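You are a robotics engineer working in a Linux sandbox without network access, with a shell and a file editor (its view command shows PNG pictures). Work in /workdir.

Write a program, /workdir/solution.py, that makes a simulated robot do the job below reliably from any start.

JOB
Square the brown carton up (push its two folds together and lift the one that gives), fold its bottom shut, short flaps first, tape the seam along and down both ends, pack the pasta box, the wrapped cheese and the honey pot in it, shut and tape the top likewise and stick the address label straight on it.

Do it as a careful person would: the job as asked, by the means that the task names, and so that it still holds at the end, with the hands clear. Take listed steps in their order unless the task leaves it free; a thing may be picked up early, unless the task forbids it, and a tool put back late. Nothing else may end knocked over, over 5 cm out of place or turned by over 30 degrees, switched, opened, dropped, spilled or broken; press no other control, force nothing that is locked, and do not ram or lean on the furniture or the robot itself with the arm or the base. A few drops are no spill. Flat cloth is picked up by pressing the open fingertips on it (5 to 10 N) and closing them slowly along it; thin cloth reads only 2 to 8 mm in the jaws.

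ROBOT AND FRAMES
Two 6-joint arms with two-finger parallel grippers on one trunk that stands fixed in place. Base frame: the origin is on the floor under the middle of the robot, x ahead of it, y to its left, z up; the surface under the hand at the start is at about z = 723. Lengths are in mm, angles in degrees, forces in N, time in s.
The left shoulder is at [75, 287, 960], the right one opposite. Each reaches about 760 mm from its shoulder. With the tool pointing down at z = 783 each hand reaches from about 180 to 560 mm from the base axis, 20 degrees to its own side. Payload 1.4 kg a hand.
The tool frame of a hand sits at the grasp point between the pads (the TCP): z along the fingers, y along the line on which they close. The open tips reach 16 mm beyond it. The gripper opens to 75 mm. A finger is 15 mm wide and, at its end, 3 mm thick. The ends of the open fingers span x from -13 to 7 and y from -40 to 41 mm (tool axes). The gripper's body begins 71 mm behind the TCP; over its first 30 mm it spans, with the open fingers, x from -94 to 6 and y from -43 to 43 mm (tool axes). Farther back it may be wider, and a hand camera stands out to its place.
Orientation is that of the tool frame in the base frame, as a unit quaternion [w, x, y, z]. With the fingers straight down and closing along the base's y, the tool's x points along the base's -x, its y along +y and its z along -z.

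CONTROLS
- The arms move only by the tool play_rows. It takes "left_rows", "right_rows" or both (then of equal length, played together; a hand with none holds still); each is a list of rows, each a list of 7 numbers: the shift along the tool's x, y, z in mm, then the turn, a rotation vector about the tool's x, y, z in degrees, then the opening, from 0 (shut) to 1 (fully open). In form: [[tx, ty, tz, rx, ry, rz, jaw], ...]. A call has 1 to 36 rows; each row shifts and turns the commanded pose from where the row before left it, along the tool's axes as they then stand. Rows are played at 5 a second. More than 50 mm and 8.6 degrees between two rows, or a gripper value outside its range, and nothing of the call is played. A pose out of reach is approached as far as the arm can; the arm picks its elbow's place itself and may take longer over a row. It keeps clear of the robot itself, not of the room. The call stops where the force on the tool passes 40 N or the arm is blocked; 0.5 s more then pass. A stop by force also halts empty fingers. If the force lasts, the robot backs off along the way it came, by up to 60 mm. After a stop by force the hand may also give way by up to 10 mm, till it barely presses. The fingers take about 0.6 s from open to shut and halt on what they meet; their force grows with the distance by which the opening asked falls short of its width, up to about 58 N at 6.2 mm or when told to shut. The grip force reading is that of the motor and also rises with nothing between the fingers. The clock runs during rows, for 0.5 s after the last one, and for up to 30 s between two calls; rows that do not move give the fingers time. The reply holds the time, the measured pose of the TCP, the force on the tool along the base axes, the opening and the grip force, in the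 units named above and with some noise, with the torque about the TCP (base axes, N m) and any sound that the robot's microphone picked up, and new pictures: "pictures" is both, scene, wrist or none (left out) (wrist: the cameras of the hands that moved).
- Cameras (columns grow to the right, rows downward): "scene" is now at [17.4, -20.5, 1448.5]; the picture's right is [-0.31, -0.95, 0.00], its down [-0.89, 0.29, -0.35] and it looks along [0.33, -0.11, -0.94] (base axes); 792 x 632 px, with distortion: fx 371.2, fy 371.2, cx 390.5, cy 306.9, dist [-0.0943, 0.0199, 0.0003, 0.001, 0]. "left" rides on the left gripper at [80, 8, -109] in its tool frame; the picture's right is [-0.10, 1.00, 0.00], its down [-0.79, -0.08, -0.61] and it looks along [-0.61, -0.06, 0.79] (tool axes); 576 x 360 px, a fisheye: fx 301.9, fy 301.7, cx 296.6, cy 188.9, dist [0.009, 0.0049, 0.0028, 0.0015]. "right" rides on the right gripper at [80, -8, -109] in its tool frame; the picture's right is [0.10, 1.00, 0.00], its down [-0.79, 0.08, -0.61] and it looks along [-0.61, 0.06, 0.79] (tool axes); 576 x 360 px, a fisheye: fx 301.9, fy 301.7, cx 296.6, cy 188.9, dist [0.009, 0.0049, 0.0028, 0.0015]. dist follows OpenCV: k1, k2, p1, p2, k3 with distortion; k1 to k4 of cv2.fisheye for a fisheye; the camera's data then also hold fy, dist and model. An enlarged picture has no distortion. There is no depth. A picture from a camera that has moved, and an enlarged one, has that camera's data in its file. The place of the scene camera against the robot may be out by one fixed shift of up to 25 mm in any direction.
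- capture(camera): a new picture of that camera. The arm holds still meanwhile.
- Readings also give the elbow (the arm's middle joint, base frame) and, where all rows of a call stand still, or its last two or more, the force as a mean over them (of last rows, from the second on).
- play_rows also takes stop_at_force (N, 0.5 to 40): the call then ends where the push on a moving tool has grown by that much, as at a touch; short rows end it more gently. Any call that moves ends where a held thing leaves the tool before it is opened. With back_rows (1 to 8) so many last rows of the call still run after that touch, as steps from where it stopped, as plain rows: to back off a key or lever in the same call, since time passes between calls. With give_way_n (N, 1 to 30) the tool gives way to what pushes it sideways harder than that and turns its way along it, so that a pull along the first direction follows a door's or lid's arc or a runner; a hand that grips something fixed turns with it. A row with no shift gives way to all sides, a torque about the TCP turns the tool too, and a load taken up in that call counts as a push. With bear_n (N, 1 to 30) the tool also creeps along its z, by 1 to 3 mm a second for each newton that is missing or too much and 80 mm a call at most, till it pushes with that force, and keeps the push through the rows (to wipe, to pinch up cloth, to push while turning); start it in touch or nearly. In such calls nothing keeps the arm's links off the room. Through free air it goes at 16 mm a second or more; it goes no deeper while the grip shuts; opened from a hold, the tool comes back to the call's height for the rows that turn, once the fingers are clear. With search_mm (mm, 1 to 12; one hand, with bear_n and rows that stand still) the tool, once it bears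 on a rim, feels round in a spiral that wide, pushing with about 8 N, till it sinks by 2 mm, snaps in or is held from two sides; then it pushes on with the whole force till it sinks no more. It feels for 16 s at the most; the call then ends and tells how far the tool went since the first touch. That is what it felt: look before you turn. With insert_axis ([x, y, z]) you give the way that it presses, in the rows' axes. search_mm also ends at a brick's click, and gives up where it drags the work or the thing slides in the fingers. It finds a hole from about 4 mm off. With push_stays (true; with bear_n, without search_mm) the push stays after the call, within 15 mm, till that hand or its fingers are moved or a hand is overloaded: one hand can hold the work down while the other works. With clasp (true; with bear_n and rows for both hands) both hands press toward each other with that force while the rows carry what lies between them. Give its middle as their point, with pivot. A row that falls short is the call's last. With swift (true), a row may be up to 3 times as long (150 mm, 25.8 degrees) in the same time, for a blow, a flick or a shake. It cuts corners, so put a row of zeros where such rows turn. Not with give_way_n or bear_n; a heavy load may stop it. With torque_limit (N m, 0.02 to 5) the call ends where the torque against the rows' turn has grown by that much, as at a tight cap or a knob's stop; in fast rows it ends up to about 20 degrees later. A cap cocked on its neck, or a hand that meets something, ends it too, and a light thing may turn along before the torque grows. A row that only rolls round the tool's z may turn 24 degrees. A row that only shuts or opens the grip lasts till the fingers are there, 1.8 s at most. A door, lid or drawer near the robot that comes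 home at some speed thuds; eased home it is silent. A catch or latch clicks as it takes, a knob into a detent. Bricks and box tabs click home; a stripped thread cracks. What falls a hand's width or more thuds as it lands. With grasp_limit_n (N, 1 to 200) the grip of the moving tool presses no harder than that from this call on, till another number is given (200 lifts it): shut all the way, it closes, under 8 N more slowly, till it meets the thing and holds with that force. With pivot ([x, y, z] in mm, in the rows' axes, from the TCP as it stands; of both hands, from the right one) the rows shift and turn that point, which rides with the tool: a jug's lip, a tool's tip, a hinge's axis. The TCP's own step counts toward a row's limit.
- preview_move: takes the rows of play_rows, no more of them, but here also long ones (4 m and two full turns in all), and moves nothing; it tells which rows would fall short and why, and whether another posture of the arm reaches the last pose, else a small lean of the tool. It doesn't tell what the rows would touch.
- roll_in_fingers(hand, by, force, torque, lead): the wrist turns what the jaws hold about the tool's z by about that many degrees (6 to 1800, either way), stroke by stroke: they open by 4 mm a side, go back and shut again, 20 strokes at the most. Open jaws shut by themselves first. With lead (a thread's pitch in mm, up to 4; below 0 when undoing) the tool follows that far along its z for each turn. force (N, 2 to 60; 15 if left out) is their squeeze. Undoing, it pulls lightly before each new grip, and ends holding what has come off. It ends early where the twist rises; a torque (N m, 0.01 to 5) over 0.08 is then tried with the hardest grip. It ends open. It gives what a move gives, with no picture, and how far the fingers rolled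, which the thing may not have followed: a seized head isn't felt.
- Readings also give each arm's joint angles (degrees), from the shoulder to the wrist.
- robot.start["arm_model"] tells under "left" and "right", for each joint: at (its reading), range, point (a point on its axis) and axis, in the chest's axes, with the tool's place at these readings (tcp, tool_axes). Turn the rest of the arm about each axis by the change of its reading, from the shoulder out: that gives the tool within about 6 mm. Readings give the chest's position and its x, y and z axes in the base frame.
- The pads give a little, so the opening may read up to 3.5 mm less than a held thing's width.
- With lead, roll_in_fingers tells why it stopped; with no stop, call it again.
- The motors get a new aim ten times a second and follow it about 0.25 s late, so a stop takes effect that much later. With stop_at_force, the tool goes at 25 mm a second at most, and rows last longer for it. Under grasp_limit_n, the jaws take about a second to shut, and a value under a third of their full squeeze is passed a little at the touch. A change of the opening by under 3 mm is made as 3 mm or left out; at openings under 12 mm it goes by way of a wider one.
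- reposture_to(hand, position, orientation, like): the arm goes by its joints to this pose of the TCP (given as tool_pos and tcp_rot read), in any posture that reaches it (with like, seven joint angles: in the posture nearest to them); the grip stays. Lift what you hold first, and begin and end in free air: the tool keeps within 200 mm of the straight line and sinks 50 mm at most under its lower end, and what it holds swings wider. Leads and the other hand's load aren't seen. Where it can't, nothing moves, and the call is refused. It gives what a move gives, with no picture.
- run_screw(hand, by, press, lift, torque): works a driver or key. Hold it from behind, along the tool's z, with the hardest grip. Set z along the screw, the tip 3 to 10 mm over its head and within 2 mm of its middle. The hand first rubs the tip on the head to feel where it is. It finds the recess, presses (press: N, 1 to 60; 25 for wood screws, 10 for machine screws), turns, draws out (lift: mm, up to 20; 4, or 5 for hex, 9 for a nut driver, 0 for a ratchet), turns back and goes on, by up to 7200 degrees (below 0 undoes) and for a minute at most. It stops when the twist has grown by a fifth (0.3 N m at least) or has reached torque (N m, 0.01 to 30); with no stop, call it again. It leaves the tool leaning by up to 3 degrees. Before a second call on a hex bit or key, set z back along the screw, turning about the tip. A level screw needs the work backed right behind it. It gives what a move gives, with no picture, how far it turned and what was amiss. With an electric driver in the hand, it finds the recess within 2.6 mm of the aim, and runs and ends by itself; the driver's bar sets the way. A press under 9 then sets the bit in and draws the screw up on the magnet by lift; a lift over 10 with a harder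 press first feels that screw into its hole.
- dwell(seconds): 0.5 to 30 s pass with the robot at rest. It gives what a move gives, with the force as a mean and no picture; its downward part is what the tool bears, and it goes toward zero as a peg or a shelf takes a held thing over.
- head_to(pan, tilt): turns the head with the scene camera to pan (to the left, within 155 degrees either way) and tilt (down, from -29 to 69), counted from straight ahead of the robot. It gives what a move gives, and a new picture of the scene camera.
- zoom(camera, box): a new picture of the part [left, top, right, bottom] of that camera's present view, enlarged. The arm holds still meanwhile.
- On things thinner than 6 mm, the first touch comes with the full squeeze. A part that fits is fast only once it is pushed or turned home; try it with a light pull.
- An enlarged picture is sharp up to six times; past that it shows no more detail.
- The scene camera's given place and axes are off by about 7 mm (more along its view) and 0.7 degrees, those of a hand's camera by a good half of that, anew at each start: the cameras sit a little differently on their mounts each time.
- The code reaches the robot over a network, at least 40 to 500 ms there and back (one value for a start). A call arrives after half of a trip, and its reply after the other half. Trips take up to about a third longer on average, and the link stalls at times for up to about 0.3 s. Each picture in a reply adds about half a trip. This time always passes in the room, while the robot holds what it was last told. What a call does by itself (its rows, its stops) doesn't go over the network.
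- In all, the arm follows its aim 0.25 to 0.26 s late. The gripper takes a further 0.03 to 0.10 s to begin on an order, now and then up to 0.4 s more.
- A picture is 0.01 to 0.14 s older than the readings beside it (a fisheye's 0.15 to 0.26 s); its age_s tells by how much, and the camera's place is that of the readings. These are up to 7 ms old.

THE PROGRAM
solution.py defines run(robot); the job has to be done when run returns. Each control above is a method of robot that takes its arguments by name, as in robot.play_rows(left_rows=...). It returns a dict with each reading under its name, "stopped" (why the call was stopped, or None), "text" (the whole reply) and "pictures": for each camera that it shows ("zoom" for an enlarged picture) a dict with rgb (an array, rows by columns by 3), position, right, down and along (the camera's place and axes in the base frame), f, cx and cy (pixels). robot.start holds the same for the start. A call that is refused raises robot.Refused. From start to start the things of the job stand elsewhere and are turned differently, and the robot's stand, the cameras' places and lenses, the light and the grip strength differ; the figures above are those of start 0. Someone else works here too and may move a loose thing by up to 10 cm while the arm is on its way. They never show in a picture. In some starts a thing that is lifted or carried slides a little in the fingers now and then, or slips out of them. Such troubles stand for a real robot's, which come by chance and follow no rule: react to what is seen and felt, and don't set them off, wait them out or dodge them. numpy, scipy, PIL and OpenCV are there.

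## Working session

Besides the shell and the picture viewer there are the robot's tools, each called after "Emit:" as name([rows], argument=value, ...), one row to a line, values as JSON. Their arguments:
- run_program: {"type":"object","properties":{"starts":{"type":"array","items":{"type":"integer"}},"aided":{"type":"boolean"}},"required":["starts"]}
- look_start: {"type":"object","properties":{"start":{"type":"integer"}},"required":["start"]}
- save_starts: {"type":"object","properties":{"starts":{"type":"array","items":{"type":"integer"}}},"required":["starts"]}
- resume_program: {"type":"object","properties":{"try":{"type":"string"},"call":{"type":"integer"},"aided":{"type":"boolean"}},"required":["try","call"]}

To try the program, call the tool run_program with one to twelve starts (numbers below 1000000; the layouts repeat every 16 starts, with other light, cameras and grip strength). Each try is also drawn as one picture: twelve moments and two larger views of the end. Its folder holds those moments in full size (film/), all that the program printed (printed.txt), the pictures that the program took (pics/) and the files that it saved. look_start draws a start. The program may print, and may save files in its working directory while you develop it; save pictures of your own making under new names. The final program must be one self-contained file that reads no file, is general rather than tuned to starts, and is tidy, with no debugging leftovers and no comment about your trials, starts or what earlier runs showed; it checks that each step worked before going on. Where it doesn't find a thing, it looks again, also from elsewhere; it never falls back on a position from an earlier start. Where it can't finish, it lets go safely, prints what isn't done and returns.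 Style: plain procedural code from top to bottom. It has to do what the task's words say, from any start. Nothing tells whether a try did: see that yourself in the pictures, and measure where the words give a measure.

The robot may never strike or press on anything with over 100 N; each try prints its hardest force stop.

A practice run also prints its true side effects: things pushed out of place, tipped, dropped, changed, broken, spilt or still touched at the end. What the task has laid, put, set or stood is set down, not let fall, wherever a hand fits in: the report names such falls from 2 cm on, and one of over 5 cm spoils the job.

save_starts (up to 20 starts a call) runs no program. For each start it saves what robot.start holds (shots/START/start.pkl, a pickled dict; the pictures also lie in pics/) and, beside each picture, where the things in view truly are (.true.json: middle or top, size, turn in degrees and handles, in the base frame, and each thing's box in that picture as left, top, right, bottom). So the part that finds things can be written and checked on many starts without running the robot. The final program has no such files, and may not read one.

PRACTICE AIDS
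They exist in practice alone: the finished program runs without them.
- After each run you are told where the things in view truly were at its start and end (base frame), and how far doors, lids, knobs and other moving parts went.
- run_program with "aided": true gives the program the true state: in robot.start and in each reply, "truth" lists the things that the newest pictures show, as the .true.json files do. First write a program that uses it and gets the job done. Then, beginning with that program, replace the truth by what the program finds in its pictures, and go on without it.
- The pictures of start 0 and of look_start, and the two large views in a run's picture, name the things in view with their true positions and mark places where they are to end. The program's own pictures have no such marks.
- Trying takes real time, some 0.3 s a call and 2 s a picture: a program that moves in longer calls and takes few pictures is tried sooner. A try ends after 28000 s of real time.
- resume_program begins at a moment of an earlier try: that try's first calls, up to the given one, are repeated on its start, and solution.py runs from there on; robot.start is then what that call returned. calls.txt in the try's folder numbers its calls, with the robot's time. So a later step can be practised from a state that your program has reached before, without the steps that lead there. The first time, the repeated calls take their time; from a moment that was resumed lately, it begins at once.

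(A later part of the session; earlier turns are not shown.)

```bash
cd /workdir; cat src/b_motion.py; cat dev/mk.py; cat dev/z_dev.py
```

```text
# ---------------------------------------------------------------- moving

LINK = {"robot": None, "reading": None, "heard": []}
WORLD = {"scene": (np.eye(3), np.zeros(3)), "mat": vec(420, 0, MAT_Z), "carton": None, "things": {}, "homes": {},
         "placed": [], "fallen": set(), "pan": None, "laid": np.inf}
ARM = {hand: {} for hand in SIDE}
MOST_LEAD = 108.0


def call(name, **arguments):
    """Uses one of the robot's controls, and keeps its readings and what it heard."""
    try:
        reply = getattr(LINK["robot"], name)(**arguments)
    except LINK["robot"].Refused as refusal:
        raise Trouble(f"{name} was refused: {refusal}")
    if "left_tool_pos" in reply:
        LINK["reading"] = reply
    for line in reply["text"].splitlines():
        if line.startswith("heard:"):
            LINK["heard"] += [sound.strip() for sound in line[6:].split(",")]
    return reply


def read_pose(hand):
    w, x, y, z = LINK["reading"][hand + "_tcp_rot"]
    return vec(*LINK["reading"][hand + "_tool_pos"]), Rotation.from_quat([x, y, z, w]).as_matrix()


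def read_joints(hand):
    return joints_for(hand, *read_pose(hand))


def read_gap(hand):
    return LINK["reading"][hand + "_finger_gap"]


def true_pose(hand, q, errors=None):
    """Where the tool is when the joints read q. Errors: six of the joints, then shift and tilt of the root."""
    errors = ARM[hand]["errors"] if errors is None else errors
    place, axes = chain(hand, q + errors[:6])[:2]
    tilt = turn(vec(*errors[9:11], 0))
    return ROOT[hand] + errors[6:9] + tilt @ (place - ROOT[hand]), tilt @ axes


def pose_of(hand):
    return true_pose(hand, read_joints(hand))


def where(hand, at=TIP):
    place, axes = pose_of(hand)
    return place + axes @ at


def way(place, axes, jaw=None, at=TIP, push=np.zeros(3)):
    """A way point: the tool's point `at` is at the place and pushes with a force; the jaws' gap is in mm."""
    return {"place": place, "axes": axes, "jaw": jaw, "at": at, "push": push}


def shifted(point, shift=np.zeros(3), **changes):
    return {**point, "place": point["place"] + shift, **changes}


def aim(hand, shift=np.zeros(3), **changes):
    """The way point that the hand was last sent to, with changes."""
    return shifted(ARM[hand]["aim"], shift, **changes)


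def joints_at(hand, point):
    """What the joints read at a way point."""
    errors = ARM[hand]["errors"]
    untilt = turn(vec(*errors[9:11], 0)).T
    place = point["place"] - point["axes"] @ point["at"] - ROOT[hand] - errors[6:9]
    return joints_for(hand, ROOT[hand] + untilt @ place, untilt @ point["axes"]) - errors[:6]


def way_at(hand, q, jaw, at=TIP):
    place, axes = true_pose(hand, q)
    return way(place + axes @ at, axes, jaw, at)


def led_joints(hand, point):
    """The joint angles that bring the soft arm to a way point: they lead by what each joint bears, as far as the robot allows."""
    q, load = joints_at(hand, point), ARM[hand]["load"]
    torque = levers(hand, q, point["at"]) @ point["push"]
    if load:
        torque += levers(hand, q, load["middle"]) @ Z * load["weight"]
    give = torque / 1000 / STIFFNESS
    return q + np.degrees(give) * MOST_LEAD / max(norm(give @ levers(hand, q, TCP)), MOST_LEAD)


def command_for(hand, point):
    """The joint angles to ask for; where the wrist is at a limit, the point keeps its place and the tool leans."""
    wanted = led_joints(hand, point) + ARM[hand]["trim"]
    q = np.clip(wanted, LOWEST + 0.7, HIGHEST - 0.7)
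    lever = levers(hand, q, point["at"])
    q[:3] += np.linalg.lstsq(lever[:3].T, (wanted - q) @ lever, rcond=0.05)[0]
    return q


def take_over(hand):
    """Goes on from where the hand is, as the robot does at the start and after a stop."""
    arm = ARM[hand]
    arm.update(sent=read_pose(hand), aim=way_at(hand, read_joints(hand), arm["aim"]["jaw"], arm["aim"]["at"]), adrift=True)


def fall_short(hand, mm, deg):
    """Goes on from the nearest pose in reach, as the robot does; it lies by so much from the pose asked for."""
    place, axes = ARM[hand]["sent"]
    near_place, near_axes = chain(hand, read_joints(hand) + command_for(hand, aim(hand)) - joints_at(hand, aim(hand)))[:2]
    ARM[hand].update(sent=(place + mm * unit(near_place - place), axes @ turn(deg * unit(turn_of(axes.T @ near_axes)))), adrift=True)


def fall_in(hand):
    """Rows are relative, so after a stop the robot's aim is known only roughly. This sets it anew, where the robot allows."""
    place, axes = ARM[hand]["sent"]
    with contextlib.suppress(Trouble):
        call("reposture_to", hand=hand, position=place.tolist(), orientation=np.roll(Rotation.from_matrix(axes).as_quat(), 1).tolist(),
             like=LINK["reading"][hand + "_joint angles"])
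        ARM[hand]["adrift"] = False


def rows_for(paths):
    """Rows for lists of way points. Each comes with the number of its point and the poses that it asks for."""
    poses = {hand: ARM[hand]["sent"] for hand in paths}
    for index, points in enumerate(zip(*paths.values())):
        goals = {hand: chain(hand, command_for(hand, point))[:2] for hand, point in zip(paths, points)}
        steps = {hand: (goals[hand][0] - place, turn_of(axes.T @ goals[hand][1])) for hand, (place, axes) in poses.items()}
        parts = int(max(max(norm(shift) / 48, norm(twist) / 8.3) for shift, twist in steps.values())) + 1
        for _ in range(parts):
            row = {}
            for (hand, (shift, twist)), point in zip(steps.items(), points):
                place, axes = poses[hand]
                row[hand] = [*map(float, axes.T @ shift / parts), *map(float, twist / parts), float(np.clip(point["jaw"] / JAW_SPAN, 0, 1))]
                poses = {**poses, hand: (place + shift / parts, axes @ turn(twist / parts))}
            yield row, index, poses


def play(paths, rest=0, **options):
    """Plays lists of way points, one a row, for one hand or both, and waits for `rest` seconds.

    It passes over a point that is just out of reach, and goes on if a thing has only shifted in the fingers.
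    """
    paths = {hand: points + points[-1:] * round(5 * rest) for hand, points in paths.items()}
    while all(paths.values()):
        rows = list(itertools.islice(rows_for(paths), 36))
        reply = call("play_rows", **{hand + "_rows": [row[hand] for row, _, _ in rows] for hand in paths}, **options)
        loose = re.search(r"row (\d+) \((left|right) hand\): the held thing left", reply["text"])
        short = re.findall(r"(left|right) hand out of reach, [^:]*: row (\d+) .*?short by ([\d.]+) mm and ([\d.]+)", reply["text"])
        _, done, poses = rows[min(int(loose[1] if loose else short[0][1] if short else 36), len(rows)) - 1]
        for hand in paths:
            ARM[hand].update(sent=poses[hand], aim=paths[hand][done])
            if reply["stopped"]:
                take_over(hand)
        for hand, _, mm, deg in [] if reply["stopped"] else short:
            fall_short(hand, float(mm), float(deg))
        if loose:
            wait(1.5)
            if read_gap(loose[2]) < 0.3:
                raise Slip(f"the {loose[2]} hand has lost its hold")
        elif reply["stopped"] or any(float(one[2]) > 20 for one in short):
            raise Trouble(reply["stopped"] or "a pose was out of reach")
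        for hand in paths:
            ARM[hand]["aim"] = paths[hand][done]
        passed = not loose and bool(short or len(rows) < 36)
        paths = {hand: points[done + passed:] for hand, points in paths.items()}


def move(paths, mm=20, deg=5, **options):
    """Moves one hand or both straight through their way points, by at most mm and deg a row."""
    last = {hand: ARM[hand]["aim"] for hand in paths}
    fine = {hand: [] for hand in paths}
    for together in zip(*paths.values()):
        legs = {}
        for hand, b in zip(paths, together):
            a = last[hand]
            a = shifted(a, a["axes"] @ (b["at"] - a["at"]), at=b["at"])
            last[hand] = b = {**b, "jaw": a["jaw"] if b["jaw"] is None else b["jaw"]}
            legs[hand] = a, b, turn_of(a["axes"].T @ b["axes"])
        count = max(max((norm(b["place"] - a["place"]) + 2 * norm(b["push"] - a["push"])) / mm, norm(twist) / deg)
                    for a, b, twist in legs.values())
        for t in np.linspace(0, 1, int(count + 2 - 1e-6) if count > 1 else 2)[1:]:
            for hand, (a, b, twist) in legs.items():
                blend = {key: a[key] + (b[key] - a[key]) * t for key in ("place", "jaw", "push")}
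                fine[hand].append({**b, **blend, "axes": a["axes"] @ turn(twist * t)})
    play(fine, **options)


def wait(seconds):
    while seconds > 0:
        call("dwell", seconds=float(np.clip(seconds, 0.5, 30)))
        seconds -= 30


def lag(hand):
    """How far a hand is from its aim."""
    return where(hand, aim(hand)["at"]) - aim(hand)["place"]


def settle(*hands, within=1.0):
    """Brings free hands to their aim: what the joints fall short by is added to the command."""
    for _ in range(4):
        if all(norm(lag(hand)) < within for hand in hands):
            return
        for hand in hands:
            short = joints_at(hand, aim(hand)) - read_joints(hand)
            ARM[hand]["trim"] = np.clip(ARM[hand]["trim"] + 0.8 * short, -6, 6)
        play({hand: [aim(hand)] for hand in hands}, rest=0.6)


def body_balls(hand, q, jaw, loaded=True):
    """Balls that fill the hand, what it holds and the arm."""
    own = [hand_balls(hand, jaw)] + ([ARM[hand]["load"]["balls"]] if loaded and ARM[hand]["load"] else [])
    return np.vstack([carried(np.vstack(own), *true_pose(hand, q)), arm_balls(hand, q)])


def surroundings(but=None):
    """The things beside the mat as solids; whatever stands behind the mat counts as one wall that leans back."""
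    x, y, _ = WORLD["mat"]
    solids = [block((near + back, -700, 0), (1200, left, top)) for back, top in ((0, 850), (30, 1000))
              for near, left in ((max(x + 180, 605), min(y, x - 410) + 10), (x + 180, y - 100))]
    return solids + [solid for name, thing in WORLD["things"].items() if name != but for solid in thing["solids"]]


def carton_solids():
    return list(boards(WORLD["carton"]).values()) if WORLD["carton"] else []


def obstacles():
    """All that a hand on its way keeps clear of. Till the things are found, the table counts as higher."""
    table = block((WORLD["mat"][0] - 185, -700, 0), (1200, 900, MAT_Z if WORLD["things"] else 800))
    return [table, HEAD] + surroundings() + carton_solids()


def ease(hand, points, solids=None):
    """How well the way points suit an arm: its spare degrees, or half its room (mm) if that is less."""
    least = np.inf
    for point in points:
        least = min(least, spare(hand, led_joints(hand, point)))
        if solids and least > -10:
            least = min(least, gap_to_solids(body_balls(hand, joints_at(hand, point), point["jaw"] or 0), solids) / 2)
    return least


def choose(choices, worth, enough=7):
    """The first of the choices that is worth enough, or else the best."""
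    best, most = None, -np.inf
    for choice in choices:
        value = worth(choice)
        if value > most:
            best, most = choice, value
        if most >= enough:
            break
    return best, most


def room_for(hand, jaw):
    """A function that tells how much room (mm) the arm has at given joint angles."""
    solids, other = obstacles(), OTHER[hand]
    other_arm = body_balls(other, read_joints(other), read_gap(other))

    def room(q):
        balls = body_balls(hand, q, jaw)
        return min(gap_to_solids(balls, solids), gap_to_balls(balls, other_arm) - 15, 20 + 4 * spare(hand, q))
    return room


def route(hand, corners, pace):
    """Joint angles, one set a row, that ease from corner to corner."""
    path = []
    for a, b in zip(corners, corners[1:]):
        poses = [chain(hand, q)[:2] for q in np.linspace(a, b, 5)]
        length = sum(max(norm(p1 - p0) / 36, norm(turn_of(r0.T @ r1)) / 6.5) for (p0, r0), (p1, r1) in zip(poses, poses[1:]))
        t = np.linspace(0, 1, int(1.25 * length / pace) + 3)[1:]
        path += list(a + np.outer(t - 0.3 * np.sin(2 * np.pi * t) / (2 * np.pi), b - a))
    return path


def travel(hand, point, rest=0.6):
    """Takes a hand through free air to a way point, round whatever stands between."""
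    jaw = aim(hand)["jaw"] if point["jaw"] is None else point["jaw"]
    start, end = (np.clip(joints_at(hand, p), LOWEST, HIGHEST) for p in (aim(hand), point))
    room = room_for(hand, max(jaw, read_gap(hand)))
    ends = [(chain(hand, q)[0], room(q)) for q in (start, end)]
    load = ARM[hand]["load"]

    def lack(q):
        place, axes = chain(hand, q)[:2]
        wanted = min(22, *(there - 3 + 0.15 * norm(place - end_place) for end_place, there in ends))
        lean = np.degrees(np.arccos(np.clip(axes[2] @ load["up"], -1, 1))) - 40 if load and "up" in load else 0
        return max(wanted - room(q), lean)

    dice = np.random.default_rng(0)
    best, least = None, np.inf
    for attempt in range(600):
        stops = np.linspace(start, end, 2 + (attempt > 0) + (attempt > 150))
        stops[1:-1] += dice.normal(size=stops[1:-1].shape) * min(6 + attempt / 5, 30)
        path = route(hand, stops, 0.65 if load else 1)
        worst = 0
        for k in dice.permutation(len(path)):
            worst = max(worst, lack(path[k]))
            if worst >= least:
                break
        if worst < least:
            best, least = path, worst
        if least <= 0:
            break
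    if least > 15:
        raise Trouble(f"the {hand} arm finds no way")
    ARM[hand]["trim"], middle = np.zeros(6), len(best) // 2
    path = [way_at(hand, q, jaw) for q in best[:-1]] + [{**point, "jaw": jaw}]
    if ARM[hand]["adrift"]:
        play({hand: path[:middle]})
        fall_in(hand)
        path = path[middle:]
    play({hand: path}, rest=rest)


def park(*hands):
    """Takes the hands out to the sides, clear of the scene camera's view."""
    for hand in hands or SIDE:
        point = way(vec(330, 520 * SIDE[hand], 1000), pointing(hand, 10, yaw=35 * SIDE[hand]))
        if norm(aim(hand)["place"] - point["place"]) > 60:
            travel(hand, point, rest=0)


def above(point, up):
    """A way point above another; close to the robot it lies a little ahead, too."""
    return shifted(point, up * Z + X * np.clip(380 - (point["place"] - point["axes"] @ point["at"])[0], 0, 25))


def put_back(hand):
    """Sets what a hand holds down where it was taken."""
    name, (origin, own) = ARM[hand]["load"]["name"], ARM[hand]["load"]["pose"]
    home = WORLD["homes"][name]
    spots = [way(home["place"] + ahead * X, home["axes"] @ own.T, 0, origin) for ahead in (0, 8, 16)]
    lying = choose(spots, lambda point: ease(hand, [point]), -1)[0]
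    travel(hand, above(lying, 110))
    move({hand: [shifted(lying, 16 * Z)]}, mm=12, rest=0.6)
    if norm(lag(hand)) < 12:
        settle(hand, within=2)
    move({hand: [lying]}, mm=4)
    ARM[hand]["load"], WORLD["things"][name] = None, home
    WORLD["fallen"].discard(name)
    move({hand: [aim(hand)]}, rest=0.4)
    #D print('  down', off(hand), force(hand))
    move({hand: [aim(hand, jaw=min(read_gap(hand) + 33, JAW_SPAN))]}, rest=0.6)
    move({hand: [aim(hand, 50 * Z), above(aim(hand), 110)]}, mm=15)
#!/usr/bin/env python3
"mk.py [final] [last=step] [from=try:mark] [plan=a,b] [with=file]: builds solution.py"
import sys,glob,pickle,base64,re
o=dict(a.split('=') if '=' in a else (a,1) for a in sys.argv[1:])
src=''.join(open(f).read().rstrip('\n')+'\n\n\n' for f in sorted(glob.glob('/workdir/src/[a-y]_*.py'))).rstrip('\n')+'\n'
if 'final' in o: out=re.sub(r'(?m)^ *#D .*\n','',src)
else:
    out=src.replace('#D ','')+open('/workdir/dev/z_dev.py').read()
    for w in filter(None,o.get('with','').split(',')): out+=open('/workdir/dev/%s.py'%w).read()
    st='None'
    if 'from' in o:
        st=''
        for one in o['from'].split(','):
            t,m=one.split(':'); f=glob.glob(f'/workdir/runs/{t}/mark_{m}.pkl')[0]; raw=open(f,'rb').read(); print(f.split('/')[3],'call',pickle.loads(raw)['n'])
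            st+=f'pickle.loads(__import__("base64").b64decode({base64.b64encode(raw)!r})),'
    out+=f"\nSTATES={st}\nLAST={o.get('last')!r}\nPLAN={o['plan'].split(',') if 'plan' in o else None!r}\nKEEP_HEAD={'head' in o}\n"
compile(out,'solution.py','exec'); open('/workdir/solution.py','w').write(out)
import ast,collections,builtins,inspect
final=ast.parse(re.sub(r'(?m)^ *#D .*\n','',src)); tree=ast.parse(out)
for n,c in collections.Counter([f.name for f in final.body if isinstance(f,(ast.FunctionDef,ast.ClassDef))]+[t.id for a in final.body if isinstance(a,ast.Assign) for tt in a.targets for t in ast.walk(tt) if isinstance(t,ast.Name) and isinstance(t.ctx,ast.Store)]).items():
    if c>1: print('DUPLICATE',n)
defs={f.name:f for f in tree.body if isinstance(f,ast.FunctionDef)}
glob_names=set(dir(builtins))|{n.id for a in tree.body if not isinstance(a,ast.FunctionDef) for n in ast.walk(a) if isinstance(n,ast.Name)}|set(defs)|{(a.asname or a.name) for i in ast.walk(tree) if isinstance(i,(ast.Import,ast.ImportFrom)) for a in i.names}|{c.name for c in tree.body if isinstance(c,ast.ClassDef)}
for f in [f for f in tree.body if isinstance(f,ast.FunctionDef)]:
    local={n.id for n in ast.walk(f) if isinstance(n,ast.Name) and isinstance(n.ctx,ast.Store)}|{n.arg for n in ast.walk(f) if isinstance(n,ast.arg)}|{n.name for n in ast.walk(f) if isinstance(n,(ast.FunctionDef,ast.ExceptHandler)) and n is not f}
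    for n in ast.walk(f):
        if isinstance(n,ast.Name) and n.id not in local|glob_names: print('UNKNOWN',f.name,n.id)
        if isinstance(n,ast.Call) and isinstance(n.func,ast.Name) and n.func.id in defs and n.func.id not in local and not any(isinstance(a,ast.Starred) for a in n.args):
            a=defs[n.func.id].args; most=len(a.args); least=most-len(a.defaults); named={k.arg for k in n.keywords}
            if (len(n.args)>most and not a.vararg) or (None not in named and any(x.arg not in named for x in a.args[len(n.args):least])) or (not a.kwarg and named-{None}-{x.arg for x in a.args+a.kwonlyargs}): print('ARITY',f.name,n.func.id,n.lineno)

# ================================================================ dev hooks
import pickle, time, traceback
np.set_printoptions(precision=1,suppress=True,linewidth=220)
_log=open('log.txt','w')
def _fmt(x): return '%.1f'%x if isinstance(x,(float,np.floating)) else str(x)
def print(*a): _log.write(' '.join(map(_fmt,a)).replace('np.float64','').replace('array','')+'\n'); _log.flush()
TRUTH={}; NCALL=[0]; SHOTS=[0]
_call=call
def call(name,**k):
    try: r=_call(name,**k)
    except Trouble as e: print('  REFUSED',NCALL[0],str(e)[:200]); raise
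    NCALL[0]+=1
    for e in r.get('truth') or []: TRUTH[e['name'].replace('brown carton ','')]=e
    t=[l for l in r['text'].split('\n') if not l.startswith(('clock','stops so','left_','right_','chest','head','pictures','left joints','right joints','truth','heard: rip'))]
    if name=='play_rows' and t and 'as much as was asked' not in t[0]: print('  TEXT',NCALL[0],' | '.join(t)[:160])
    return r
def T(n,k='centre'): return vec(*TRUTH[n][k])
def refresh(): call('capture',camera='scene')
def angles():
    g=lambda k:f"{TRUTH[k]['now']:.0f}" if k in TRUTH else '?'
    return 'wall '+g('left wall')+' B '+' '.join(g(f'{a} bottom flap') for a in('left','right','front','back'))+' T '+' '.join(g(f'{a} top flap') for a in('left','right','front','back'))
def true_carton():
    try:
        P=[T(f'{k} {e} flap','pivot') for k in('front','back') for e in('bottom','top')]; a=T('front bottom flap','axis')
        return '%s yaw %.0f'%(np.mean(P,0).round(),wrapped(heading(a),180))
    except KeyError: return '?'
def tell(tag,*a):
    if TRUTH: refresh()
    print(' ',tag,'#%d'%NCALL[0],*a,'|',true_carton(),angles())
def force(h): return vec(*LINK['reading'][h+'_ft_force']).round()
def off(h): return (where(h,aim(h)['at'])-aim(h)['place']).round()
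def save(name,pic,pts=None,solids=()):
    im=(255*(np.clip(np.exp(pic['light'])-12,0,255)/255)**0.8).astype(np.uint8)[:,:,::-1].copy()
    if pts is not None:
        for u,v in project(pic,pts[in_view(pic,pts,solids)]): cv2.circle(im,(int(u*8),int(v*8)),9,(0,255,255),-1,cv2.LINE_AA,3)
    cv2.imwrite('s%03d_%s.jpg'%(NCALL[0],name.replace(' ','')),im)
def shot(name,place=None,half=260):
    save(name,scene_picture(place if place is not None else WORLD['carton']['middle'] if WORLD['carton'] else WORLD['mat'],half))
def stash(name,**d):
    if 'picture' in d: d['picture']={k:v for k,v in d['picture'].items() if k not in('light','slopes')}
    pickle.dump(dict(d,truth=dict(TRUTH),call=NCALL[0]),open('d%03d_%s.pkl'%(NCALL[0],name.replace(' ','')),'wb'))
def mark(name):
    call('dwell',seconds=0.5)
    W={k:({a:b for a,b in v.items() if a not in('light','slopes')} if k=='view' else v) for k,v in WORLD.items()}
    pickle.dump(dict(ARM=ARM,WORLD=W,heard=LINK['heard'],T=TRUTH,n=NCALL[0],name=name,clock=LINK['reading']['clock']),open(f'mark_{name}.pkl','wb'))
    print('MARK',name,NCALL[0],'t',round(LINK['reading']['clock']),time.strftime('%H:%M'))
def run(robot):
    begin(robot); steps=[s for s in STEPS]
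    names=[s[1].__name__ for s in steps]; names[5]='tape_bottom'; names[9]='tape_top'; first=0
    if STATES:
        seen={e['name'].replace('brown carton ',''):e for e in robot.start.get('truth') or []}
        STATE=min(STATES,key=lambda s:abs(s['clock']-robot.start['clock'])+sum(norm(vec(*e['centre'])-vec(*s['T'][n]['centre'])) for n,e in seen.items() if 'centre' in e and 'centre' in s['T'].get(n,{})))
        print('FROM',STATE['name'],STATE['n'])
        for h in SIDE: ARM[h].update(STATE['ARM'][h])
        WORLD.update(STATE['WORLD']); LINK['heard']=STATE['heard']; TRUTH.update(STATE['T']); NCALL[0]=STATE['n']
        if STATE['name'] in names: first=names.index(STATE['name'])+1
    todo=[(n,globals()[n]) for n in PLAN] if PLAN else list(zip(names,[s[1] for s in steps]))[first:]
    try:
        for name,step in todo:
            if not carry_out(name,step): print('FAILED',name,NCALL[0]); break
            mark(name)
            if name==LAST: break
        else: print('END')
    except Exception: print('CRASH',traceback.format_exc()[-700:])
    if not KEEP_HEAD: call('head_to',pan=150,tilt=0)
NAMES={'tape gun':'red tape gun','label':'address label'}
def seen_thing(name,t,n=1):
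    e=TRUTH.get(NAMES.get(name,name)); d='?'
    if e: d='%s %.0f'%((t['place']-vec(*(e['handles'][0] if 'gun' in name else e['centre'])))[:2].round(),wrapped(t['yaw']-e['yaw']-(90 if name=='label' else 0),180)*(name!='honey pot'))
    print('  saw',name[:7],n,t['place'][:2].round(),round(t['yaw']),'err',d,'%.2f %.2f'%(t['share'],t['colour']),t['count'])
def seen_carton(picture,guess,c,near,far,shear,flaps):
    e=carton_edges(c,bent_creases(c)); save('carton',picture,e[0],e[2]); stash('carton',picture=picture,guess=guess,found=c,shear=shear,flaps=flaps)
    print('  carton #%d'%NCALL[0],c['middle'].round(),'yaw %.0f sh %.0f'%(yaw_of(c),c['shear']),c['upper'].round(),'%.2f %.2f c%.2f'%(near['share'],far['share'],credit(picture,{**c,'share':1})),'|',true_carton(),angles())
def true_grasp():
    if 'red tape gun' not in TRUTH: return ''
    refresh(); e=TRUTH['red tape gun']; p,R=pose_of('right'); a,b=vec(*e['handles'][0]),vec(*e['centre'])
    return 'true',R.T@(a-p),R.T@(b-a)
def in_carton(name):
    try:
        P=[T(f'{k} {e} flap','pivot') for k in('front','back') for e in('bottom','top')]; yaw=wrapped(heading(T('front bottom flap','axis')),180); e=TRUTH[name]
        return 'true',((vec(*e['centre'])-np.mean(P,0))@turn(Z*yaw)).round(),round(wrapped(e['yaw']-yaw,180)),e.get('tilt')
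    except KeyError: return '?'

def roller(tag,*a):
    c=WORLD['carton']; t='?'
    if TRUTH:
        refresh(); e=TRUTH['red tape gun']; H=vec(*e['handles'][0]); d=unit(vec(*e['centre'])-H); G=pose_of('right')[1]@ARM['right']['load']['pose'][1]
        G=Rotation.from_rotvec(np.cross(G@unit(vec(93.4,17.5,0)),d)).as_matrix()@G; R=H+G@vec(235,-34,0)
        P=[T(f'{k} {e} flap','pivot') for k in('front','back') for e in('bottom','top')]; yaw=wrapped(heading(T('front bottom flap','axis')),180)
        t=((R-np.mean(P,0))@turn(Z*yaw)-53*Z).round()
    print(' ',tag,'#%d'%NCALL[0],*a,'read',roller_at(c).round(),'true',t,'rip',heard('rip'),heard('snap'),'|',true_carton(),angles()[5:])

def far_end():
    c=WORLD['carton']; P=on_top(c,124,0,-25); best=None
    for d in (150,120):
      for az in (30,45,60):
        for el in (20,35,50):
          for sp in range(-180,180,30):
            v=turn(Z*(yaw_of(c)+az))@vec(cos(el),0,sin(el))
            for tilt in (0,25):
              w=way(P+v*d,frame(-v,Z)@turn(Z*sp)@turn(Y*(38-tilt)),0,vec(80,8,-109)); e=ease('left',[w],obstacles())
              if e>6 and (best is None or (cos(az)*cos(el),e)>best[0]): best=((cos(az)*cos(el),e),w)
    if best: travel('left',best[1],rest=1); save('far',hand_picture('left')); park()
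def lab(tag):
    e='?'
    if TRUTH: refresh(); e=TRUTH['address label']; e=in_carton('address label'),e['foot_top_z']
    print(' ',tag,'#%d'%NCALL[0],e,'gap',read_gap('left'),read_gap('right'),off('left'),off('right'),force('right')); shot(tag,where('left')+40*X,110)
def held(name,tag):
    if not TRUTH: return
    h=GOODS[name]['hand']; pic=hand_picture(h); refresh(); e=TRUTH[name]; p,R=pose_of(h); L=ARM[h]['load']
    save(tag,pic); stash(tag+name[:3],picture=pic,rgb=(np.exp(pic['light'])-12).clip(0,255).astype(np.uint8),load=L,pose=(p,R))
    print('  held',tag,'#%d'%NCALL[0],'in hand',(R.T@(vec(*e['centre'])-p)).round(),'model',L['middle'].round(),'tilt',e.get('tilt'),off(h),read_gap(h),in_carton(name))
def troubled(step,e):
    print('RETRY',step.__name__,NCALL[0],str(e)[:110])
    try: tell('fail',off('left'),off('right'),force('left'),force('right')); shot('fail')
    except Exception: pass
```

```bash
cd /workdir; cat src/l_pack.py src/y_run.py; python3 dev/mk.py last=tape_top
```

```text
# ---------------------------------------------------------------- packing

FLOOR = 10 - HEIGHT / 2 - BOARD / 2
ROLLS = 0, 8, -8, 16, -16, 24, -24
# For each of the goods: its hand, its size, its weight, how hard and how far below its top it is gripped, the hand's pitches
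# and rolls for that, its place in the carton (along and across), and the roll that keeps the hand off the wall there.
# The soft cheese bears only a light grip, and that holds only with the pads flat on it.
GOODS = {"pasta box": {"hand": "left", "size": vec(110, 52, 60), "weight": 2.0, "grip": 14, "depth": 8,
                       "pitches": (12, 18, 6, 0), "rolls": ROLLS, "slot": (24, -34), "roll": 12},
         "wrapped cheese": {"hand": "left", "size": vec(100, 50, 40), "weight": 1.5, "grip": 6, "depth": 7,
                            "pitches": (10, 5, 0, -5, -10, -15), "rolls": (0,), "slot": (-2, 20), "roll": 0},
         "honey pot": {"hand": "right", "size": vec(52, 52, 63), "weight": 1.5, "grip": 15, "depth": 16,
                       "pitches": (46, 40), "rolls": ROLLS, "slot": (92, 22), "roll": 0}}


def spread_flaps():
    """Bends the long flaps outward, out of the hands' way."""
    def finger(hand, side, angle):
        axes = pointing(hand, 15, np.interp(angle, (-60, 0), (14, 8)), 0, yaw_of(carton))
        return flap_way(carton, side, angle, 62, axes, np.interp(angle, (-30, 0), (4, 0)), sense=-1)

    sides = {"left": LEFT, "right": RIGHT}
    for _ in range(3):
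        carton = WORLD["carton"]
        for hand, side in sides.items():
            travel(hand, shifted(finger(hand, side, 17), 50 * Z), rest=0)
        check_place()
        settle(*SIDE, within=3)
        move({hand: [finger(hand, side, angle) for angle in (17, 0, -15, -30, -45, -58)] for hand, side in sides.items()}, mm=12)
        #D tell('spread', off('left'), off('right'))
        wait(10)
        move({hand: [shifted(finger(hand, side, angle), up * Z, push=0 * Z) for angle, up in ((-40, 0), (-10, 5), (-10, 60))]
              for hand, side in sides.items()}, mm=15)
        if look_at_carton({**carton, "upper": vec(0, 0, -30, -30)}, flaps=(4, 4, 15, 15))["upper"][2:].max() < -20:
            return
    raise Trouble("the long flaps do not stay apart")


def grasp_way(name, thing, yaw, pitch, roll):
    goods = GOODS[name]
    return way(thing["place"] + Z * (goods["size"][2] - goods["depth"]), pointing(goods["hand"], pitch, roll, 0, yaw), JAW_SPAN, TCP)


def best_grasp(name, thing):
    """The heading, pitch and roll that give the hand most room at a thing."""
    def worth(choice):
        grasp = grasp_way(name, thing, *choice)
        return ease(GOODS[name]["hand"], [grasp, drawn_back(grasp, 65, 15)], solids) - abs(choice[2]) / 8

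    (length, width, _), solids = GOODS[name]["size"], surroundings(but=name) + carton_solids()
    yaws = sorted(thing["yaw"] + vec(-180, 0, 180) if length > width else np.arange(-105, 46, 15), key=abs)
    return choose([(yaw, pitch, roll) for roll in GOODS[name]["rolls"] for pitch in GOODS[name]["pitches"] for yaw in yaws], worth, 5)


def nudge_clear(name, thing, worth):
    """Pushes a thing along the table, if that gives the hand more room at it; tells whether it did."""
    hand, size = GOODS[name]["hand"], GOODS[name]["size"]
    solids = surroundings(but=name) + carton_solids()

    def ways(face, distance, spin, pitch):
        ahead, back = turn(Z * (thing["yaw"] + 90 * face)) @ X, size[face % 2] / 2
        axes = pointing(hand, pitch, yaw=wrapped(heading(ahead) + spin))
        return [way(thing["place"] + ahead * (along - back) + Z * up, axes, 0)
                for along, up in ((-28, 100), (-28, 16), (distance - 8, 16), (distance - 28, 24), (distance - 28, 100))]

    def gain(push):
        shift = turn(Z * (thing["yaw"] + 90 * push[0])) @ X * push[1]
        points = placed(name, thing["place"] + shift, thing["axes"])[0]
        if gap_to_solids(np.column_stack([points, np.zeros(len(points))]), solids) < 5 or points[:, 0].min() < WORLD["mat"][0] - 180:
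            return -np.inf
        return min(best_grasp(name, {**thing, "place": thing["place"] + shift})[1], 2 + stance_for(push)[1]) - worth

    def stance_for(push):
        return choose(list(itertools.product((90, -90, 0, 180), (0, 15, -15))), lambda stance: ease(hand, ways(*push, *stance), solids), 4)

    push, value = choose([(face, distance) for distance in (35, 60, 90) for face in range(4)], gain, 5 - worth)
    #D print('  nudge', push, value)
    if value < 3:
        return False
    path = ways(*push, *stance_for(push)[0])
    travel(hand, path[0], rest=1.2)
    if confirmed(hand, name):
        settle(hand, within=2)
        move({hand: path[1:]}, mm=9)
    return True


def close_on(name, grasp, slack):
    """Closes the fingers on one of the goods; gives it as it lies between them, or nothing if it is not caught."""
    hand, over = GOODS[name]["hand"], drawn_back(grasp, 65, 15)
    travel(hand, over, rest=1.2)
    thing = confirmed(hand, name)
    if not thing:
        return None
    grasp = shifted(grasp, thing["place"] - WORLD["things"][name]["place"])
    move({hand: [drawn_back(grasp, 25, 12)]}, mm=12, rest=0.4)
    settle(hand, within=1.5)
    if confirmed(hand, name):
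        move({hand: [grasp]}, mm=8, rest=0.4)
        #D print('  down', off(hand))
        if lag(hand)[2] < 6 and norm(lag(hand)) < 11:
            settle(hand, within=2)
            move({hand: [aim(hand, jaw=0)]}, grasp_limit_n=GOODS[name]["grip"], rest=1.2)
        #D tell('grip', read_gap(hand), off(hand), LINK['reading'][hand + '_finger_force'])
        if abs(read_gap(hand) - GOODS[name]["size"][1] + 1) < slack:
            return thing
        WORLD["fallen"].add(name)
        move({hand: [aim(hand, jaw=JAW_SPAN)]}, rest=0.8)
    move({hand: [over]}, mm=12)
    return None


def lift(name, foot, own, home):
    """Notes the pose that one of the goods has in the hand, and where it can be set down; then lifts it."""
    hand, (length, _, height) = GOODS[name]["hand"], GOODS[name]["size"]
    balls = np.array([(x, 0, z, 27) for x in np.linspace(-1, 1, 4) * (length / 2 - 22) for z in (22, height - 22)])
    ARM[hand]["load"] = {"name": name, "weight": GOODS[name]["weight"], "middle": foot + own @ Z * height / 2,
                         "balls": carried(balls, foot, own), "pose": (foot, own)}
    WORLD["homes"][name] = {**WORLD["things"].pop(name), **home}
    lifts = [[aim(hand, aside + up * Z) for up in (8, 45, 80)] for aside in (0 * X, -15 * X, 15 * X, -15 * Y, 15 * Y)]
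    move({hand: [aim(hand, 8 * Z)] + choose(lifts, lambda path: ease(hand, path, surroundings()), 3)[0]}, mm=10, rest=0.4)


def raise_pot(name, pot):
    """Stands the lying pot up: the hand takes it pitched one way, and sets it down pitched the other way."""
    def grasp(place, pitch, yaw):
        return way(place, pointing(hand, pitch, yaw=yaw), JAW_SPAN, TCP)

    def worth(point):
        return ease(hand, [point, drawn_back(point, 65, 15)], surroundings(but=name) + carton_solids())

    hand, spot = GOODS[name]["hand"], vec(*WORLD["homes"].get(name, pot)["place"][:2], TABLE_Z)
    takes = {pitch: grasp(pot["place"] + pot["axes"] @ vec(8, 0, 29), pitch, pot["yaw"] + 180 * (pitch > 0))
             for pitch in (46, -35, 35, -25, 25, -17, -10)}
    pitch = choose(takes, lambda pitch: worth(takes[pitch]), 3)[0]
    down = choose([grasp(spot + 42 * Z, np.clip(pitch - 90 * np.sign(pitch), -42, 56), yaw) for yaw in range(-180, 180, 20)], worth, 15)[0]
    #D print('  upright', pot['yaw'], pitch, worth(takes[pitch]), worth(down))
    pot = close_on(name, takes[pitch], 5)
    if pot:
        foot = takes[pitch]["axes"].T @ (pot["place"] + pot["axes"] @ vec(-31.5, 0, 26) - where(hand, TCP))
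        own = takes[pitch]["axes"].T @ pot["axes"] @ turn(Y * 90)
        axes = down["axes"] @ own
        lift(name, foot, own, {"place": spot + 22 * norm(axes[2, :2]) * Z, "axes": axes, "solids": placed(name, spot, np.eye(3))[2]})
        put_back(hand)
    WORLD["fallen"].add(name)


def pick_up(name):
    """Takes one of the goods from the table; tells whether it is in the hand."""
    hand, thing = GOODS[name]["hand"], find_thing(name)
    if thing["shape"] != name:
        raise_pot(name, thing)
        return False
    (yaw, pitch, roll), worth = best_grasp(name, thing)
    #D print('  grasp', name, yaw, pitch, roll, worth)
    if worth < 2 and nudge_clear(name, thing, worth):
        return False
    if worth < -4:
        raise Trouble(f"the fingers find no room at the {name}")
    thing = close_on(name, grasp_way(name, thing, yaw, pitch, roll), 5 + abs(roll) / 3)
    if thing:
        own = pointing(hand, pitch).T
        lift(name, own @ (turn(-Z * yaw) @ (thing["place"] - where(hand, TCP)) * (1, 0, 1)), own, {"axes": turn(Z * yaw)})
        ARM[hand]["load"]["up"] = own @ Z
        #D held(name, 'lifted')
    return bool(thing)


def slot_way(name, up=0, back=0):
    """The hand with one of the goods over its place on the carton's floor.

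    The thing may tilt a little for the hand's sake, and more if the wrist would else lean ahead onto the far flap.
    A tilted thing slides back as it is let go, so it is held farther ahead.
    """
    goods, carton = GOODS[name], WORLD["carton"]
    foot, own = ARM[goods["hand"]]["load"]["pose"]
    lean = goods["pitches"][0] - np.degrees(np.arcsin(own[2, 0]))
    pitch, aloft = np.clip(lean, -8, max(8, lean - 10)), np.interp(up, (70, 185), (0, 14))
    tilt = turn(-X * SIDE[goods["hand"]] * (goods["roll"] + aloft)) @ turn(-Y * (pitch + aloft / 2))
    place = vec(*goods["slot"], FLOOR) + vec(max(lean - 8, 0) / 2 - back, 0, up + np.abs(tilt[2, :2]) @ goods["size"][:2] / 2)
    return way(carton["middle"] + carton["axes"] @ place, carton["axes"] @ tilt @ own.T, 0, foot)


def put_in(name):
    hand, back = GOODS[name]["hand"], max(GOODS[name]["slot"][0] - 60, 0)
    travel(hand, slot_way(name, 185, back))
    track_carton(WORLD["carton"])
    #D held(name, 'aloft')
    path = [slot_way(name, 185, back), slot_way(name, 100, back), slot_way(name, 70)]
    move({hand: path[1:]}, mm=14, rest=0.4)
    settle(hand, within=1.5)
    #D held(name, 'over')
    move({hand: [slot_way(name, 12)]}, mm=9, rest=0.4)
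    #D held(name, 'near')
    if norm(lag(hand)) < 6:
        settle(hand, within=2.5)
    move({hand: [slot_way(name, -1)]}, mm=4, rest=0.4)
    ARM[hand]["load"], jaw = None, GOODS[name]["size"][1] + 9
    move({hand: [aim(hand)]}, rest=0.2)
    #D tell('low', off(hand), force(hand), read_gap(hand), in_carton(name))
    move({hand: [aim(hand, jaw=jaw)]}, rest=0.8)
    move({hand: [{**point, "jaw": jaw} for point in path[::-1]]}, mm=14)


def seen_inside(name):
    """One of the goods as it lies in the carton, or nothing if it isn't seen near its place there."""
    carton = look_at_carton(flaps=(4, 4, 6, 6))
    slot = carton["middle"] + carton["axes"] @ vec(*GOODS[name]["slot"], FLOOR)
    yaws = yaw_of(carton) + np.arange(-18, 19, 6) if len(ZONES[name][2]) > 1 else [0]
    thing = locate(scene_picture(slot + 50 * Z, 140), name, slot, 36, yaws, 4, slot[2], boards(carton).values())
    #D print('  inside', name, (thing['place'] - carton['middle']) @ carton['axes'], thing['yaw'] - yaw_of(carton), '%.2f %.2f' % (thing['share'], thing['colour']), thing['count'], in_carton(name)); shot('in', slot, 170)
    return thing if likeness(thing) > 0.5 else None


def push_to_wall(pasta):
    """Slides the pasta box against the right wall, which leaves room for the fingers beside it."""
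    carton = WORLD["carton"]
    along, across, _ = (pasta["place"] - carton["middle"]) @ carton["axes"]

    def finger(across, up, newtons=0):
        place = carton["middle"] + carton["axes"] @ vec(np.clip(along, 12, 32), across, FLOOR + up)
        return way(place, pointing("left", 12, 14, 0, yaw_of(carton)), 0, vec(-1, -3, 16), -newtons * carton["axes"][:, 1])

    travel("left", finger(across + 44, 190))
    move({"left": [finger(across + 44, 18)]}, mm=16, rest=0.4)
    move({"left": [finger(-27, 18, 2)]}, mm=6, rest=0.4)
    #D tell('pushed', off('left'), in_carton('pasta box'))
    move({"left": [finger(-8, 25), finger(0, 190)]}, mm=16)


def slide_to_middle(cheese):
    """Slides the cheese along the carton, if it lies in the way of the near flap or of the pot."""
    carton = WORLD["carton"]
    along, across, _ = (cheese["place"] - carton["middle"]) @ carton["axes"]

    def fingers(ahead, up, jaw):
        place, aloft = carton["middle"] + carton["axes"] @ vec(ahead, across + 1, FLOOR + 31 + up), np.interp(up, (60, 180), (0, 14))
        return way(place, pointing("left", 10 + aloft / 2, aloft, 0, cheese["yaw"]), jaw, TCP)

    if abs(along) > 9:
        first, last = max(along, 0), max(-along, 0) - 6 * np.sign(along)
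        travel("left", fingers(first, 180, 64))
        move({"left": [fingers(first, 60, 64), fingers(first, 32, 64)]}, mm=14, rest=0.4)
        settle("left", within=1.5)
        move({"left": [fingers(first, 0, 64)]}, mm=6, rest=0.4)
        #D tell('slide down', off('left'), force('left'), in_carton('wrapped cheese'))
        move({"left": [fingers(first, 0, 0)]}, grasp_limit_n=GOODS["wrapped cheese"]["grip"], rest=1.2)
        move({"left": [fingers(last, 0, 0)]}, mm=4, rest=0.4)
        #D tell('slid', off('left'), force('left'), read_gap('left'), in_carton('wrapped cheese'))
        move({"left": [fingers(last, 0, 60)]}, rest=0.8)
        move({"left": [fingers(last, 60, 60), fingers(0, 180, 60)]}, mm=14)
        #D tell('after', in_carton('wrapped cheese'), in_carton('pasta box'))


def pack_one(name):
    thing = seen_inside(name) if name in WORLD["fallen"] else None
    for _ in range(6):
        if not thing and pick_up(name):
            put_in(name)
            thing = seen_inside(name)
        if thing:
            return thing
    raise Trouble(f"the {name} does not get into the carton")


def pack():
    if WORLD["carton"]["upper"][2:].max() > -20:
        spread_flaps()
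    for name in GOODS:
        if name not in WORLD["placed"]:
            thing = pack_one(name)
            WORLD["placed"].append(name)
            if name == "pasta box":
                push_to_wall(thing)
            elif name == "wrapped cheese":
                slide_to_middle(thing)
# ---------------------------------------------------------------- the job

STEPS = (("measuring the arms", calibrate), ("finding the things", survey), ("squaring the carton up", square_up),
         ("standing it up", stand_up), ("folding its bottom shut", fold_bottom), ("taping its bottom", tape_seam),
         ("turning it over", turn_over), ("packing it", pack), ("folding its top shut", fold_top), ("taping its top", tape_seam),
         ("sticking the label on", stick_label))


def back_off(hand):
    """Ends a hand's push, lets go of a flap, and takes the hand up."""
    arm = ARM[hand]
    if arm["load"] and arm["load"]["weight"] and read_gap(hand) < 12:
        WORLD["fallen"].add(arm["load"]["name"])
        arm["load"] = None
    jaw = 0 if arm["load"] else read_gap(hand) + 15 * (read_gap(hand) > 0.8)
    arm["trim"], here = np.zeros(6), way_at(hand, read_joints(hand), jaw)
    play({hand: [here]}, rest=0.8)
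    if here["place"][2] < 960:
        lifts = [drawn_back(here, back, up) for up in (100, 60, 25) for back in (15, 50)]
        move({hand: [choose(lifts, lambda point: ease(hand, [point]), 1)[0]]}, mm=12)


def let_go():
    """Frees both hands after some trouble, and sets down what they hold."""
    for action, hand in itertools.product((back_off, put_back, park), ("right", "left")):
        if action is not put_back or ARM[hand]["load"] and ARM[hand]["load"]["weight"]:
            try:
                action(hand)
            except Trouble as trouble:
                print(f"Trouble while letting go: {trouble}.")


def look_again():
    """Finds the carton after some trouble, whatever has become of it."""
    carton = WORLD["carton"]
    if carton and is_lying(carton) and max(*carton["upper"], *carton["lower"]) < 45:
        hold = hold_at(base_of(carton), yaw_of(carton))
        look_at_carton(shear=8, flaps=3, or_else=[lying_tube(hold, angle) for angle in range(4, 110, 12)], anyhow=True)
    elif carton and is_shut(carton) and not is_lying(carton):
        tops = [{**carton, "upper": upper} for upper in ((SHUT, AJAR) if WORLD["laid"] < np.inf else (AJAR, SHUT))]
        look_at_carton(tops[0], flaps=0, or_else=tops[1:], anyhow=True)
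    elif carton:
        look_at_carton(shear=8, flaps=0 if is_shut(carton) else 20, anyhow=True)


def carry_out(what, step):
    """Does a step of the job, and takes it up again after trouble; tells whether it got done."""
    for attempt in range(5):
        try:
            if attempt:
                look_again()
            step()
            return True
        except Trouble as trouble:
            #D troubled(step, trouble)
            print(f"Trouble while {what}: {trouble}.")
            let_go()
    return False


def begin(robot):
    LINK.update(robot=robot, reading=robot.start)
    for hand in SIDE:
        ARM[hand].update(errors=USUAL_ERRORS, trim=np.zeros(6), load=None, aim={"jaw": JAW_SPAN, "at": TIP})
        take_over(hand)


def run(robot):
    begin(robot)
    for number, (what, step) in enumerate(STEPS):
        if not carry_out(what, step):
            print("Not done: " + ", ".join(what for what, _ in STEPS[number:]) + ".")
            return
    print("The carton is packed, taped and labelled.")
```

Emit:
run_program(starts=[224,205], aided=true)

```text
start 224: the program ran to its end; ended at 1262 s after 630 calls; force stops 0; side effects: none; picture: runs/136_start224/film.png
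truly, at the start (base frame, mm): brown carton middle [355.0, -35.0, 725.0], turned -90.0 degrees; pasta box middle [340.0, 210.0, 750.0], turned -87.0 degrees; brown carton inside top [310.0, -35.0, 806.0], turned -90.0 degrees; wrapped cheese middle [230.0, 200.0, 740.0], turned -147.0 degrees; honey pot middle [317.0, -559.0, 751.0], turned -86.0 degrees; address label middle [480.0, 200.0, 795.0], turned -90.0 degrees; brown carton back bottom flap middle [264.0, -195.0, 734.0], turned to 0.0 degrees (shut 90.0, open 0.0); brown carton back wall middle [355.0, -195.0, 734.0], turned to 178.0 degrees (shut 90.0, open 0.0); brown carton front bottom flap middle [264.0, -35.0, 725.0], turned to 0.0 degrees (shut 90.0, open 0.0); brown carton back top flap middle [446.0, -195.0, 734.0], turned to 0.0 degrees (shut 90.0, open 0.0); brown carton left bottom flap middle [268.0, 5.0, 731.0], turned to 0.0 degrees (shut 90.0, open 0.0); brown carton left wall middle [355.0, 5.0, 731.0], turned to 2.0 degrees (shut 90.0, open 0.0); brown carton front top flap middle [446.0, -35.0, 725.0], turned to 0.0 degrees (shut 90.0, open 0.0); brown carton left top flap middle [442.0, 5.0, 731.0], turned to 0.0 degrees (shut 90.0, open 0.0); red tape gun middle [358.0, -420.0, 749.0], turned 0.0 degrees; label feeder middle [506.0, 200.0, 757.0], turned -90.0 degrees
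truly, at the end (base frame, mm): brown carton middle [488.0, 76.0, 777.0], turned 13.0 degrees; pasta box middle [539.0, -51.0, 759.0], turned 13.0 degrees; wrapped cheese middle [501.0, 18.0, 751.0], turned -167.0 degrees; address label middle [480.0, 200.0, 795.0], turned -90.0 degrees; red tape gun middle [357.0, -424.0, 749.0], turned -1.0 degrees; carton leaflet middle [649.0, -425.0, 853.0], turned -90.0 degrees; label feeder middle [506.0, 200.0, 757.0], turned -90.0 degrees
truly, parts that move: brown carton back bottom flap turns from 90 (shut) to 0 (open) degrees: 0 at the start, -4.6 to 91.1 on the way, 90 at the end; brown carton back wall turns from 90 (shut) to 0 (open) degrees: 178 at the start, 45 to 178 on the way, 89.9 at the end; brown carton front bottom flap turns from 90 (shut) to 0 (open) degrees: 0 at the start, 0 to 91.1 on the way, 90 at the end; brown carton back top flap turns from 90 (shut) to 0 (open) degrees: 0 at the start, -53.3 to 90.3 on the way, 90.2 at the end; brown carton left bottom flap turns from 90 (shut) to 0 (open) degrees: 0 at the start, -1.1 to 163.6 on the way, 89.7 at the end; brown carton left wall turns from 90 (shut) to 0 (open) degrees: 2 at the start, 2 to 135 on the way, 90.1 at the end; brown carton front top flap turns from 90 (shut) to 0 (open) degrees: 0 at the start, -52.6 to 90.7 on the way, 90.4 at the end; brown carton left top flap turns from 90 (shut) to 0 (open) degrees: 0 at the start, 0 to 163.3 on the way, 99.4 at the end

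start 205: the program ran to its end; ended at 1473 s after 632 calls; force stops 0; side effects: none; picture: runs/136_start205/film.png
truly, at the start (base frame, mm): brown carton middle [455.0, 65.0, 725.0], turned -90.0 degrees; pasta box middle [471.0, 286.0, 750.0], turned 88.0 degrees; brown carton inside top [410.0, 65.0, 806.0], turned -90.0 degrees; wrapped cheese middle [341.0, 289.0, 740.0], turned 23.0 degrees; honey pot middle [375.0, -431.0, 751.0], turned 39.0 degrees; address label middle [580.0, 300.0, 795.0], turned -90.0 degrees; brown carton back bottom flap middle [364.0, -95.0, 734.0], turned to 0.0 degrees (shut 90.0, open 0.0); brown carton back wall middle [455.0, -95.0, 734.0], turned to 178.0 degrees (shut 90.0, open 0.0); brown carton front bottom flap middle [364.0, 65.0, 725.0], turned to 0.0 degrees (shut 90.0, open 0.0); brown carton left bottom flap middle [368.0, 105.0, 731.0], turned to 0.0 degrees (shut 90.0, open 0.0); brown carton back top flap middle [546.0, -95.0, 734.0], turned to 0.0 degrees (shut 90.0, open 0.0); brown carton left wall middle [455.0, 105.0, 731.0], turned to 2.0 degrees (shut 90.0, open 0.0); red tape gun middle [458.0, -320.0, 749.0], turned 0.0 degrees; brown carton front top flap middle [546.0, 65.0, 725.0], turned to 0.0 degrees (shut 90.0, open 0.0); brown carton left top flap middle [542.0, 105.0, 731.0], turned to 0.0 degrees (shut 90.0, open 0.0)
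truly, at the end (base frame, mm): brown carton middle [485.0, 136.0, 775.0], turned 15.0 degrees; pasta box middle [543.0, 11.0, 759.0], turned -165.0 degrees; wrapped cheese middle [498.0, 77.0, 750.0], turned 15.0 degrees; address label middle [580.0, 300.0, 795.0], turned -90.0 degrees; red tape gun middle [460.0, -318.0, 749.0], turned 0.0 degrees; label feeder middle [606.0, 300.0, 757.0], turned -90.0 degrees
truly, parts that move: brown carton back bottom flap turns from 90 (shut) to 0 (open) degrees: 0 at the start, -4.8 to 90.8 on the way, 90 at the end; brown carton back wall turns from 90 (shut) to 0 (open) degrees: 178 at the start, 45 to 178 on the way, 90.4 at the end; brown carton front bottom flap turns from 90 (shut) to 0 (open) degrees: 0 at the start, 0 to 91 on the way, 90 at the end; brown carton left bottom flap turns from 90 (shut) to 0 (open) degrees: 0 at the start, 0 to 161.3 on the way, 89.7 at the end; brown carton back top flap turns from 90 (shut) to 0 (open) degrees: 0 at the start, -50.1 to 90.3 on the way, 90.2 at the end; brown carton left wall turns from 90 (shut) to 0 (open) degrees: 2 at the start, 2 to 135 on the way, 89.6 at the end; brown carton front top flap turns from 90 (shut) to 0 (open) degrees: 0 at the start, -49.1 to 90.7 on the way, 90.4 at the end; brown carton left top flap turns from 90 (shut) to 0 (open) degrees: 0 at the start, -2.9 to 162.9 on the way, 99.4 at the end
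```

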